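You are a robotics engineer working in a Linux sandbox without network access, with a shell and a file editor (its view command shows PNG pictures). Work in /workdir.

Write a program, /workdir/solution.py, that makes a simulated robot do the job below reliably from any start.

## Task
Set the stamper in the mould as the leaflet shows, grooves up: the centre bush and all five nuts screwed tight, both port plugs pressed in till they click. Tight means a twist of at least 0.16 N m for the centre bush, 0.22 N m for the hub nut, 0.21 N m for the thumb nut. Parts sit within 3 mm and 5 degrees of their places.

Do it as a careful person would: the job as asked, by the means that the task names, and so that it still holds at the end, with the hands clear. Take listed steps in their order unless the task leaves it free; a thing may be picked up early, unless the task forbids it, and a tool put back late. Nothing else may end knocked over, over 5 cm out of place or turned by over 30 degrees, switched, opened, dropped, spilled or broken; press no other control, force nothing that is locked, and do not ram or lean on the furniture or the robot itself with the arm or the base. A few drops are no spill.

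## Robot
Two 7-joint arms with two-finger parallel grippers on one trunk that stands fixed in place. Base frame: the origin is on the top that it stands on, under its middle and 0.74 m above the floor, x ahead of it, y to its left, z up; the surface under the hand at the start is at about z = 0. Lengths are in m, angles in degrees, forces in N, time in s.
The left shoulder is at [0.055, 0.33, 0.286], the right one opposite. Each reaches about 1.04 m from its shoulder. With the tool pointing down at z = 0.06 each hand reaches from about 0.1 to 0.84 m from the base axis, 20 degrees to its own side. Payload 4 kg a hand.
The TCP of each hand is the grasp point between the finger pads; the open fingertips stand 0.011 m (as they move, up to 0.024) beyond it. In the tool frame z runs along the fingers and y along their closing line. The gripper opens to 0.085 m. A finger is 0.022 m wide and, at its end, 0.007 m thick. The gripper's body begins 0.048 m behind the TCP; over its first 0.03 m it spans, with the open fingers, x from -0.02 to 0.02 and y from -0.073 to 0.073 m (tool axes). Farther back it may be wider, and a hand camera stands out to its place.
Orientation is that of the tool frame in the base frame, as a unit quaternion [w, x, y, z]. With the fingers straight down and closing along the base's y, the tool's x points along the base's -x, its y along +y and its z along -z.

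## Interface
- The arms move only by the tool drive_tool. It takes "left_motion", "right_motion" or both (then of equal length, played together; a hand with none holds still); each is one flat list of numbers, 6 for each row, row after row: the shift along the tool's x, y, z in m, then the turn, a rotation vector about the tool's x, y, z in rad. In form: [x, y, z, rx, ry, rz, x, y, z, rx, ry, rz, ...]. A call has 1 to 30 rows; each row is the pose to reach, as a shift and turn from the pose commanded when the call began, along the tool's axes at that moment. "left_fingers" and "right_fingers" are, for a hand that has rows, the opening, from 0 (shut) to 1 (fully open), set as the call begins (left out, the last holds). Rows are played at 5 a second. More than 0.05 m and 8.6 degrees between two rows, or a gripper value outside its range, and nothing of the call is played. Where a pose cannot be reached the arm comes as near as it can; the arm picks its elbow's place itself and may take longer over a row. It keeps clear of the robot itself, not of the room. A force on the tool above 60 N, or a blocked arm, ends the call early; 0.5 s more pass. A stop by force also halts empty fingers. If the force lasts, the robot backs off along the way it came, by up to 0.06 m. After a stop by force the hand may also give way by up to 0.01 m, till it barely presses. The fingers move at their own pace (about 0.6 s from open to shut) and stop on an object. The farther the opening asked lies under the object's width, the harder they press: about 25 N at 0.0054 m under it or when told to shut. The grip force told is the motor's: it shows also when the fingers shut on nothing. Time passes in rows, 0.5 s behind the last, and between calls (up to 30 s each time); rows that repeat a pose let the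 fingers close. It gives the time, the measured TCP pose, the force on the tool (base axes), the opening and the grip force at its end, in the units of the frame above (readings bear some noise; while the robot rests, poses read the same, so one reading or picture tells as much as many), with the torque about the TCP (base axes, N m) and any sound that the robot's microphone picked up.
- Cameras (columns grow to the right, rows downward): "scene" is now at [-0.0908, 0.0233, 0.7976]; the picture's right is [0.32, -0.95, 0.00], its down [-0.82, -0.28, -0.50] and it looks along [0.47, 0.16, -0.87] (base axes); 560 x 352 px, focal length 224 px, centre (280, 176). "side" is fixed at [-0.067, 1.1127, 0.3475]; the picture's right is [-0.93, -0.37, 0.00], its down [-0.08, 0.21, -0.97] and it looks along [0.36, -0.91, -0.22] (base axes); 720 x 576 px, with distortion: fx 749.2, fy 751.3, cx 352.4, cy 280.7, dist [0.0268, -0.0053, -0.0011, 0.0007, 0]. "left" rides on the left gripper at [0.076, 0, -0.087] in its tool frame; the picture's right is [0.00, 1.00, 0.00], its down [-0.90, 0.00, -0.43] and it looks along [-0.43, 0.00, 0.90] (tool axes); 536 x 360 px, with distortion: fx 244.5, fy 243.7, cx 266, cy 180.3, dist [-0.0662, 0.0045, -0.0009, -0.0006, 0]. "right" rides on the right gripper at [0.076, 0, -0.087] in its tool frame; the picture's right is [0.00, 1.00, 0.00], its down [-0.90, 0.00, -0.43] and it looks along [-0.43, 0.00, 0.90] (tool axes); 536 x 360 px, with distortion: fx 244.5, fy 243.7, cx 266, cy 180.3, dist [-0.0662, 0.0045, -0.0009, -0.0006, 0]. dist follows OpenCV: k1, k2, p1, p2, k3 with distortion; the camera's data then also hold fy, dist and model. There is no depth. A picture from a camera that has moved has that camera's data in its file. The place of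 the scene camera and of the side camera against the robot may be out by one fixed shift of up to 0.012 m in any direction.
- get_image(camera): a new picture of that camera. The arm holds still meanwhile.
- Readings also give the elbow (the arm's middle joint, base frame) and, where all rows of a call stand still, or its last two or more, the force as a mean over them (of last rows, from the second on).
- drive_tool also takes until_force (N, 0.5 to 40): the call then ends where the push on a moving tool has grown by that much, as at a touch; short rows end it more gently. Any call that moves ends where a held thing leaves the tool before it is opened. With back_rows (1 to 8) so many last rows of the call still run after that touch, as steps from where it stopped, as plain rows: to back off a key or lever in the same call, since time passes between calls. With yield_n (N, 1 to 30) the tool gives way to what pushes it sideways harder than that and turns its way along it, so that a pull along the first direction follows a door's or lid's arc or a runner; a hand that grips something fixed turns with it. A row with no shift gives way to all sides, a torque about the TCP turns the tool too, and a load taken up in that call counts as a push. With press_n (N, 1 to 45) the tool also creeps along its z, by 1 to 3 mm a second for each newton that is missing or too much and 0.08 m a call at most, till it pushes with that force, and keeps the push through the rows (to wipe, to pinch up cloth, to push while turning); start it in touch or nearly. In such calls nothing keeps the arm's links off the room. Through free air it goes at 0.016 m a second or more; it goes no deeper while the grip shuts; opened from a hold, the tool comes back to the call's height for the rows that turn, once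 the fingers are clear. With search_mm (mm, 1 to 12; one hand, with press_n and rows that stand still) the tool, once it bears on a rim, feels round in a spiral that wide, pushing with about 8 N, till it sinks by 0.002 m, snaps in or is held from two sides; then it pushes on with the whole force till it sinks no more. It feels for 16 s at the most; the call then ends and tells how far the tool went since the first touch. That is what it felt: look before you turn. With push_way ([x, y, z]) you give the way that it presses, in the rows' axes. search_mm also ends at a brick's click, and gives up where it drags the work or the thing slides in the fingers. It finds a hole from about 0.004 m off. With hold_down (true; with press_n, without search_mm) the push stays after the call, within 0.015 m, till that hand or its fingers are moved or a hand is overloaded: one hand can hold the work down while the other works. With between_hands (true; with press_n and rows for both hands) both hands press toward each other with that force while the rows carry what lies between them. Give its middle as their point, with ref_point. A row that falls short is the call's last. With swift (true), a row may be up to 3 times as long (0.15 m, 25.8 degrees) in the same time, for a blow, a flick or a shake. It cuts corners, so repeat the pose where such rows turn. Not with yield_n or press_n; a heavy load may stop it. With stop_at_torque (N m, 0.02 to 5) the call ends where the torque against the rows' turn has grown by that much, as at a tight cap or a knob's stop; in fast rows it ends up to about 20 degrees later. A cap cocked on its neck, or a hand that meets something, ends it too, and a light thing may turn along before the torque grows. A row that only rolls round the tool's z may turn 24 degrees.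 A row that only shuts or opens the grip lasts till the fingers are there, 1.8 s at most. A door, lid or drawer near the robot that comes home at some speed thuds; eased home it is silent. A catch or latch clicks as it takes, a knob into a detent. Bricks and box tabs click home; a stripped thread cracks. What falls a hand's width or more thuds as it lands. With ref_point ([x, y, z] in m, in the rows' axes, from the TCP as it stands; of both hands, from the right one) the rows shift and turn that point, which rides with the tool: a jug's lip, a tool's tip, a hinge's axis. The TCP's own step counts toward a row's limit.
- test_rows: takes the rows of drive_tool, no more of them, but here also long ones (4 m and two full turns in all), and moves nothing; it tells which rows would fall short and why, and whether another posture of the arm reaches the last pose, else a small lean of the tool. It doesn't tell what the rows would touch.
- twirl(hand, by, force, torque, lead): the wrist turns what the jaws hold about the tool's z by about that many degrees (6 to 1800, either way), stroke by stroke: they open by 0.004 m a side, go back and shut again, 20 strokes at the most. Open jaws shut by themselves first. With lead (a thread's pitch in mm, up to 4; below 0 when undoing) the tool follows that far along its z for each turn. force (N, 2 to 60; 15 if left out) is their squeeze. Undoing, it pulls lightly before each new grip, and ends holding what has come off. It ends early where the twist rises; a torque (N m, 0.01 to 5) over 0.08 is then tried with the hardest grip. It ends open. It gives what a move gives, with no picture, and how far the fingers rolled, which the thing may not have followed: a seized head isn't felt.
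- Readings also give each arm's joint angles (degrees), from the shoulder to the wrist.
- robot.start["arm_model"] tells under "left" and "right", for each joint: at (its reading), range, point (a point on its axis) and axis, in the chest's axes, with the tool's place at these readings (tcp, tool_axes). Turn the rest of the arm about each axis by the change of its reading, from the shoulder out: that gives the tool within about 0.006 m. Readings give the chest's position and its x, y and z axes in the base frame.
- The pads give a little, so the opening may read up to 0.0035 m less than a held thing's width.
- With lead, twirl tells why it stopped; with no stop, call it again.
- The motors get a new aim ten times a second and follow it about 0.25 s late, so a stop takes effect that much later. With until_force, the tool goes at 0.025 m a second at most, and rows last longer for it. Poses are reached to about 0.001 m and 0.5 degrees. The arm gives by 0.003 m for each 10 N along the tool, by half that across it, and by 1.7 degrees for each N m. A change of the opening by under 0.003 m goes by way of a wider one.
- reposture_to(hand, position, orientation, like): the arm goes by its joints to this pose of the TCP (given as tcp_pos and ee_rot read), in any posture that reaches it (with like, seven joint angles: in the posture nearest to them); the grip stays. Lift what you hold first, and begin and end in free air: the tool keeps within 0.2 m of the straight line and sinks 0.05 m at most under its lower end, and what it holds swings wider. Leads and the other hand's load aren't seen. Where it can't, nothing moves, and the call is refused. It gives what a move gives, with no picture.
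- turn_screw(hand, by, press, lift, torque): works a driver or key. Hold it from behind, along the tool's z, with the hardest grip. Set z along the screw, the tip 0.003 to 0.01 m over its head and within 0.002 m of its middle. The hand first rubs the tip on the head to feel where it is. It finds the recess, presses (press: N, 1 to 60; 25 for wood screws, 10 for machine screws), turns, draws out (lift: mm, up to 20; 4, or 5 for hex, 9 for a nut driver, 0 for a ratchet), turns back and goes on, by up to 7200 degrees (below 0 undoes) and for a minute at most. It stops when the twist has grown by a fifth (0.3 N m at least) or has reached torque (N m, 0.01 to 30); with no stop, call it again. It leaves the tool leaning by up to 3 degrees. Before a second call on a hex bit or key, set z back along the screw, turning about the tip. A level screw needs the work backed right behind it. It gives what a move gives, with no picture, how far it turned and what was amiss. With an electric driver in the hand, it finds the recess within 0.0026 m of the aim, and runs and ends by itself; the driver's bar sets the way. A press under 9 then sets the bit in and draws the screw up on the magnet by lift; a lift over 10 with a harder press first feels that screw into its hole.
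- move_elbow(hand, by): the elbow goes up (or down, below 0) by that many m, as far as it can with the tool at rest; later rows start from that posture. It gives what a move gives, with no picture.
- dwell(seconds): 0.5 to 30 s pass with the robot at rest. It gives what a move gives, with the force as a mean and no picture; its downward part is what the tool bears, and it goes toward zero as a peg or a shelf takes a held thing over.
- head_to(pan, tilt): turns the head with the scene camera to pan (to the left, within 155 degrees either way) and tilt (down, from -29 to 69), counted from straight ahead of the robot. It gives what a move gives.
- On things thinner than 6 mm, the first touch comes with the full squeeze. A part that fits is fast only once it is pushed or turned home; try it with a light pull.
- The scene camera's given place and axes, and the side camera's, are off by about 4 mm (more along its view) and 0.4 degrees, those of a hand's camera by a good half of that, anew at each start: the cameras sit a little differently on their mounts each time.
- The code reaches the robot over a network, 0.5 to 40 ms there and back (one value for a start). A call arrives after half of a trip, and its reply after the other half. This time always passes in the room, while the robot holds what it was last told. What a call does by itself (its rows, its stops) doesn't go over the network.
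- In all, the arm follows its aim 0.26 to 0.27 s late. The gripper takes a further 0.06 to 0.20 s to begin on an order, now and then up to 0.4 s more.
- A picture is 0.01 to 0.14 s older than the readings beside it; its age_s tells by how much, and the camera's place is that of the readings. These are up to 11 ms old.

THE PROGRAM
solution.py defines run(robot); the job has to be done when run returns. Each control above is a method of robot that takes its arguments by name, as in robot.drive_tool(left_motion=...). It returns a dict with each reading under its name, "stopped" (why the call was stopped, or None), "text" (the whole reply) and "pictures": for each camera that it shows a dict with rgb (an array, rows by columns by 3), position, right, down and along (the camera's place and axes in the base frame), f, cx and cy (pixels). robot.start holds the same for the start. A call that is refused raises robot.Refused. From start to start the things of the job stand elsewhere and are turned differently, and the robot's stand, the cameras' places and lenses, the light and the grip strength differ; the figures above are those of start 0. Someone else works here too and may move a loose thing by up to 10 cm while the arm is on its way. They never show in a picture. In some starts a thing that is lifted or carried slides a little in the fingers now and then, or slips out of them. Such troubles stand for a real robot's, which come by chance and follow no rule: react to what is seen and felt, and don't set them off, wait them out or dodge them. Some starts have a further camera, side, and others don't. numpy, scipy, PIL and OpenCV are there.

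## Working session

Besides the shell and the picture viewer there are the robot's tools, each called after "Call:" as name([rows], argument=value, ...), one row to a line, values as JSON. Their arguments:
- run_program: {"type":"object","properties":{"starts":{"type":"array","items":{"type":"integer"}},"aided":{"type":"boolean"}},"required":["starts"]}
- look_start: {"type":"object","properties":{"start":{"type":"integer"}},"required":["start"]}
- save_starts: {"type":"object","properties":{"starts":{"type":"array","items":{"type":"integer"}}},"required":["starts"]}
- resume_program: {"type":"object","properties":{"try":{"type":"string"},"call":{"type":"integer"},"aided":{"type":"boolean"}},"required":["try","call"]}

Start 0 reads:
clock: 0.0
left_tcp_pos: [0.0619, 0.6766, 0.3709]
left_ee_rot: [0.0, 0.0, 1.0, 0.0]
left_wrist_force: [0.1, 0.0, -0.8]
left_moment: [-0.01, 0.0, 0.0]
left_finger_gap: 0.0851
left_grip_force: 0.1
left_joint angles: [-86.0, 4.4, 4.3, 90.1, -0.3, 85.5, -89.7]
left_elbow: [0.0581, 0.3615, 0.7023]
right_tcp_pos: [0.3757, 0.018, 0.3639]
right_ee_rot: [0.0, 0.0, 1.0, 0.0]
right_wrist_force: [-0.5, -0.7, 1.2]
right_moment: [0.02, 0.03, -0.02]
right_finger_gap: 0.0849
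right_grip_force: 0.0
right_joint angles: [48.4, 21.6, 1.4, 69.0, -0.5, 89.4, 132.9]
right_elbow: [0.17, -0.2157, 0.6753]
chest position: [-0.0, 0.0, 0.2858]
chest axes: [[1.0, 0.0004, 0.0], [-0.0004, 1.0, 0.0], [0.0, 0.0, 1.0]]
head pan, tilt: [18.6, 60.2]
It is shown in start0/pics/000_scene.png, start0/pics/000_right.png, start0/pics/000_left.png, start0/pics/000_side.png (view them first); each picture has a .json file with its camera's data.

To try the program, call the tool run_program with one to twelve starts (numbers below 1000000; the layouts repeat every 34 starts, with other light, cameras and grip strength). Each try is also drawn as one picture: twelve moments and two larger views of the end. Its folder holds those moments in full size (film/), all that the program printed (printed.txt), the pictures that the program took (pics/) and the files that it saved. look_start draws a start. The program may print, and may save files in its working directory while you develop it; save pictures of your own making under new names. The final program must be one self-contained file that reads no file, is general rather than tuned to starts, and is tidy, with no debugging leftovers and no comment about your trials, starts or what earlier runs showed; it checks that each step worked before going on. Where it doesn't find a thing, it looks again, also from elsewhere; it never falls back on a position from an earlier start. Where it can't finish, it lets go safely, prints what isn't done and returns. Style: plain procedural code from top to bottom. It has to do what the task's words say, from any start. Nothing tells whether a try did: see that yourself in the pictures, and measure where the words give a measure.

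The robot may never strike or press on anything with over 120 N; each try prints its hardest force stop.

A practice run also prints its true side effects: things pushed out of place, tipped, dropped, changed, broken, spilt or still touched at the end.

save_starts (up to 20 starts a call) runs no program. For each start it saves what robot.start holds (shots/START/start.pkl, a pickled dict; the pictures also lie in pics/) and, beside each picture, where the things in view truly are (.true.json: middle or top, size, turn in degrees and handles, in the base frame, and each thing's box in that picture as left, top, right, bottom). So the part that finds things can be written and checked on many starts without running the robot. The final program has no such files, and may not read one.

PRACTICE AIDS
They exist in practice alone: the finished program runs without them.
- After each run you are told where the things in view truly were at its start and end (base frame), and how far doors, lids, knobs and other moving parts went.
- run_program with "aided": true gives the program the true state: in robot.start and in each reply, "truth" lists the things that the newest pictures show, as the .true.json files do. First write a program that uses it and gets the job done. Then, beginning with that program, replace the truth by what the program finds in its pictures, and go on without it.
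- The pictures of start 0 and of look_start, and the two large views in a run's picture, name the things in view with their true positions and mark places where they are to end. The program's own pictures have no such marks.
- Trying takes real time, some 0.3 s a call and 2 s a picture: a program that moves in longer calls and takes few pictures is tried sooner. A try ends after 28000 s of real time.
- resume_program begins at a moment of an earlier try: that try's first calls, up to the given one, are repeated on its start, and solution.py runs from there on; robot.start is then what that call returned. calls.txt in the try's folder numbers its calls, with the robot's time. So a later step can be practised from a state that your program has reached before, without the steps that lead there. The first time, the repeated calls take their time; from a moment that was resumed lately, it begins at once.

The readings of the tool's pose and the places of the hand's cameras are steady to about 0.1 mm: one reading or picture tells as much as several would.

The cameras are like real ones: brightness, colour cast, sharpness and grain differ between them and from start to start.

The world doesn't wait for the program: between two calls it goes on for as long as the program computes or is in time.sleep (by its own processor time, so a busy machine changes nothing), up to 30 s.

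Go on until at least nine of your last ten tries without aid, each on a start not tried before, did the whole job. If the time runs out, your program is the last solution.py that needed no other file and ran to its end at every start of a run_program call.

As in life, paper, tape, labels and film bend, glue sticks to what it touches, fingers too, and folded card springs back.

```bash
cd /workdir; ls -laR . | head -50; for f in start0/pics/*.json; do echo $f; cat $f; echo; done; nproc; free -g; python3 -V; pip list 2>/dev/null
```

```text
.:
total 16
drwxr-xr-x  4 agent agent 4096 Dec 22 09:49 .
drwxr-xr-x 22 root  root  4096 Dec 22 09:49 ..
drwxr-xr-x  2 agent agent 4096 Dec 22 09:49 pics
drwxr-xr-x  3 agent agent 4096 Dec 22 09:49 start0

./pics:
total 8
drwxr-xr-x 2 agent agent 4096 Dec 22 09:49 .
drwxr-xr-x 4 agent agent 4096 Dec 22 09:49 ..

./start0:
total 12
drwxr-xr-x 3 agent agent 4096 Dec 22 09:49 .
drwxr-xr-x 4 agent agent 4096 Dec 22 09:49 ..
drwxr-xr-x 2 agent agent 4096 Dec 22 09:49 pics

./start0/pics:
total 1336
drwxr-xr-x 2 agent agent   4096 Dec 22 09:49 .
drwxr-xr-x 3 agent agent   4096 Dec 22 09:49 ..
-rw-r--r-- 1 agent agent    273 Jan  1  1970 000_left.json
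-rw-r--r-- 1 agent agent 246187 Jan  1  1970 000_left.png
-rw-r--r-- 1 agent agent    275 Jan  1  1970 000_right.json
-rw-r--r-- 1 agent agent 247894 Jan  1  1970 000_right.png
-rw-r--r-- 1 agent agent    198 Jan  1  1970 000_scene.json
-rw-r--r-- 1 agent agent 292061 Jan  1  1970 000_scene.png
-rw-r--r-- 1 agent agent    276 Jan  1  1970 000_side.json
-rw-r--r-- 1 agent agent 547074 Jan  1  1970 000_side.png
start0/pics/000_left.json
{"position": [-0.0134, 0.6769, 0.4579], "right": [-0.0015, 1.0, 0.0009], "down": [0.9033, 0.001, 0.429], "along": [0.429, 0.0015, -0.9033], "f": 244.5, "cx": 266.0, "cy": 180.3, "fy": 243.7, "dist": [-0.0662, 0.0045, -0.0009, -0.0006, 0], "model": "radial", "age_s": 0.056}
start0/pics/000_right.json
{"position": [0.3007, 0.0179, 0.4505], "right": [-0.0022, 1.0, 0.0007], "down": [0.9032, 0.0017, 0.4293], "along": [0.4293, 0.0015, -0.9032], "f": 244.5, "cx": 266.0, "cy": 180.3, "fy": 243.7, "dist": [-0.0662, 0.0045, -0.0009, -0.0006, 0], "model": "radial", "age_s": 0.031}
start0/pics/000_scene.json
{"position": [-0.0908, 0.0233, 0.7976], "right": [0.3194, -0.9476, 0.0], "down": [-0.8223, -0.2771, -0.4971], "along": [0.471, 0.1588, -0.8677], "f": 224.3, "cx": 280.0, "cy": 176.0, "age_s": 0.041}
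start0/pics/000_side.json
{"position": [-0.067, 1.1127, 0.3475], "right": [-0.9305, -0.3662, 0.0], "down": [-0.0815, 0.207, -0.9749], "along": [0.357, -0.9072, -0.2225], "f": 749.2, "cx": 352.4, "cy": 280.7, "fy": 751.3, "dist": [0.0268, -0.0053, -0.0011, 0.0007, 0], "model": "radial", "age_s": 0.045}
2
               total        used        free      shared  buff/cache   available
Mem:               3           0           3           0           0           3
Swap:              0           0           0
Python 3.13.15
```

View /workdir/start0/pics/000_scene.png

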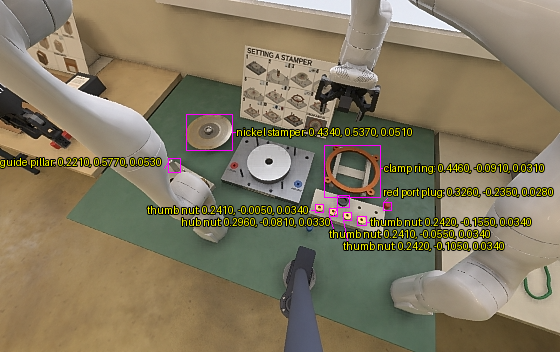

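View /workdir/start0/pics/000_right.png

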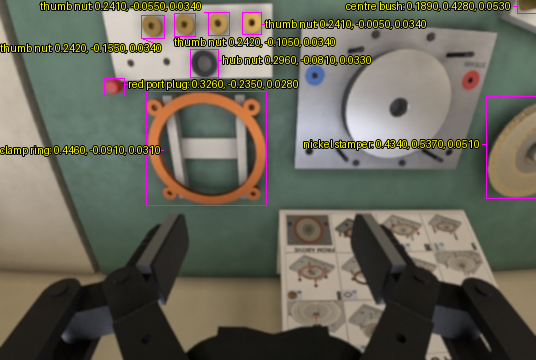

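View /workdir/start0/pics/000_left.png

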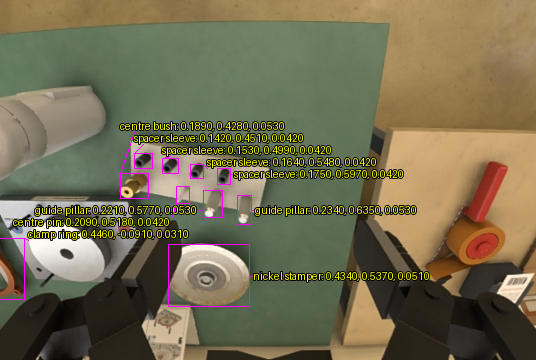

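View /workdir/start0/pics/000_side.png

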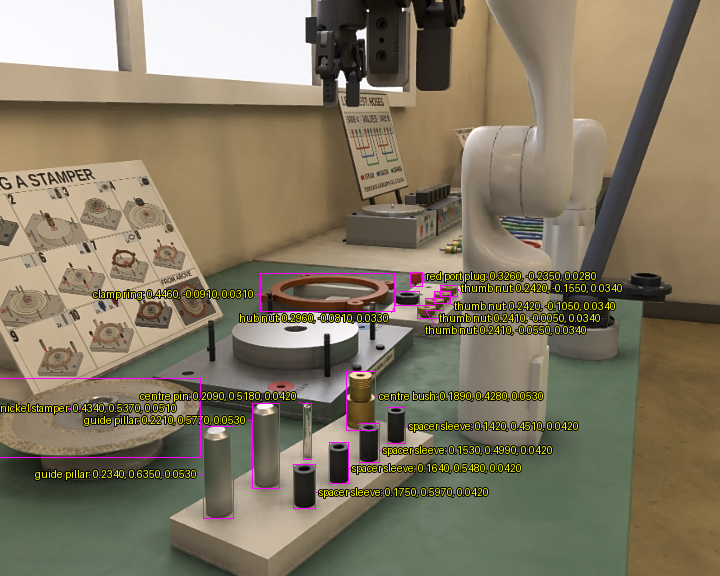

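Call:
save_starts(starts=[0,1,2,3,4,5,6,7,8,9,10,11,12,13,14,15,16,17,18,19])

```text
shots/0: start.pkl, pics/000_scene.true.json, pics/000_right.true.json, pics/000_left.true.json, pics/000_side.true.json
shots/1: start.pkl, pics/000_scene.true.json, pics/000_right.true.json, pics/000_left.true.json, pics/000_side.true.json
shots/2: start.pkl, pics/000_scene.true.json, pics/000_right.true.json, pics/000_left.true.json, pics/000_side.true.json
shots/3: start.pkl, pics/000_scene.true.json, pics/000_right.true.json, pics/000_left.true.json, pics/000_side.true.json
shots/4: start.pkl, pics/000_scene.true.json, pics/000_right.true.json, pics/000_left.true.json, pics/000_side.true.json
shots/5: start.pkl, pics/000_scene.true.json, pics/000_right.true.json, pics/000_left.true.json, pics/000_side.true.json
shots/6: start.pkl, pics/000_scene.true.json, pics/000_right.true.json, pics/000_left.true.json, pics/000_side.true.json
shots/7: start.pkl, pics/000_scene.true.json, pics/000_right.true.json, pics/000_left.true.json, pics/000_side.true.json
shots/8: start.pkl, pics/000_scene.true.json, pics/000_right.true.json, pics/000_left.true.json, pics/000_side.true.json
shots/9: start.pkl, pics/000_scene.true.json, pics/000_right.true.json, pics/000_left.true.json, pics/000_side.true.json
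shots/10: start.pkl, pics/000_scene.true.json, pics/000_right.true.json, pics/000_left.true.json, pics/000_side.true.json
shots/11: start.pkl, pics/000_scene.true.json, pics/000_right.true.json, pics/000_left.true.json, pics/000_side.true.json
shots/12: start.pkl, pics/000_scene.true.json, pics/000_right.true.json, pics/000_left.true.json, pics/000_side.true.json
shots/13: start.pkl, pics/000_scene.true.json, pics/000_right.true.json, pics/000_left.true.json, pics/000_side.true.json
shots/14: start.pkl, pics/000_scene.true.json, pics/000_right.true.json, pics/000_left.true.json, pics/000_side.true.json
shots/15: start.pkl, pics/000_scene.true.json, pics/000_right.true.json, pics/000_left.true.json, pics/000_side.true.json
shots/16: start.pkl, pics/000_scene.true.json, pics/000_right.true.json, pics/000_left.true.json, pics/000_side.true.json
shots/17: start.pkl, pics/000_scene.true.json, pics/000_right.true.json, pics/000_left.true.json, pics/000_side.true.json
shots/18: start.pkl, pics/000_scene.true.json, pics/000_right.true.json, pics/000_left.true.json, pics/000_side.true.json
shots/19: start.pkl, pics/000_scene.true.json, pics/000_right.true.json, pics/000_left.true.json, pics/000_side.true.json
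```

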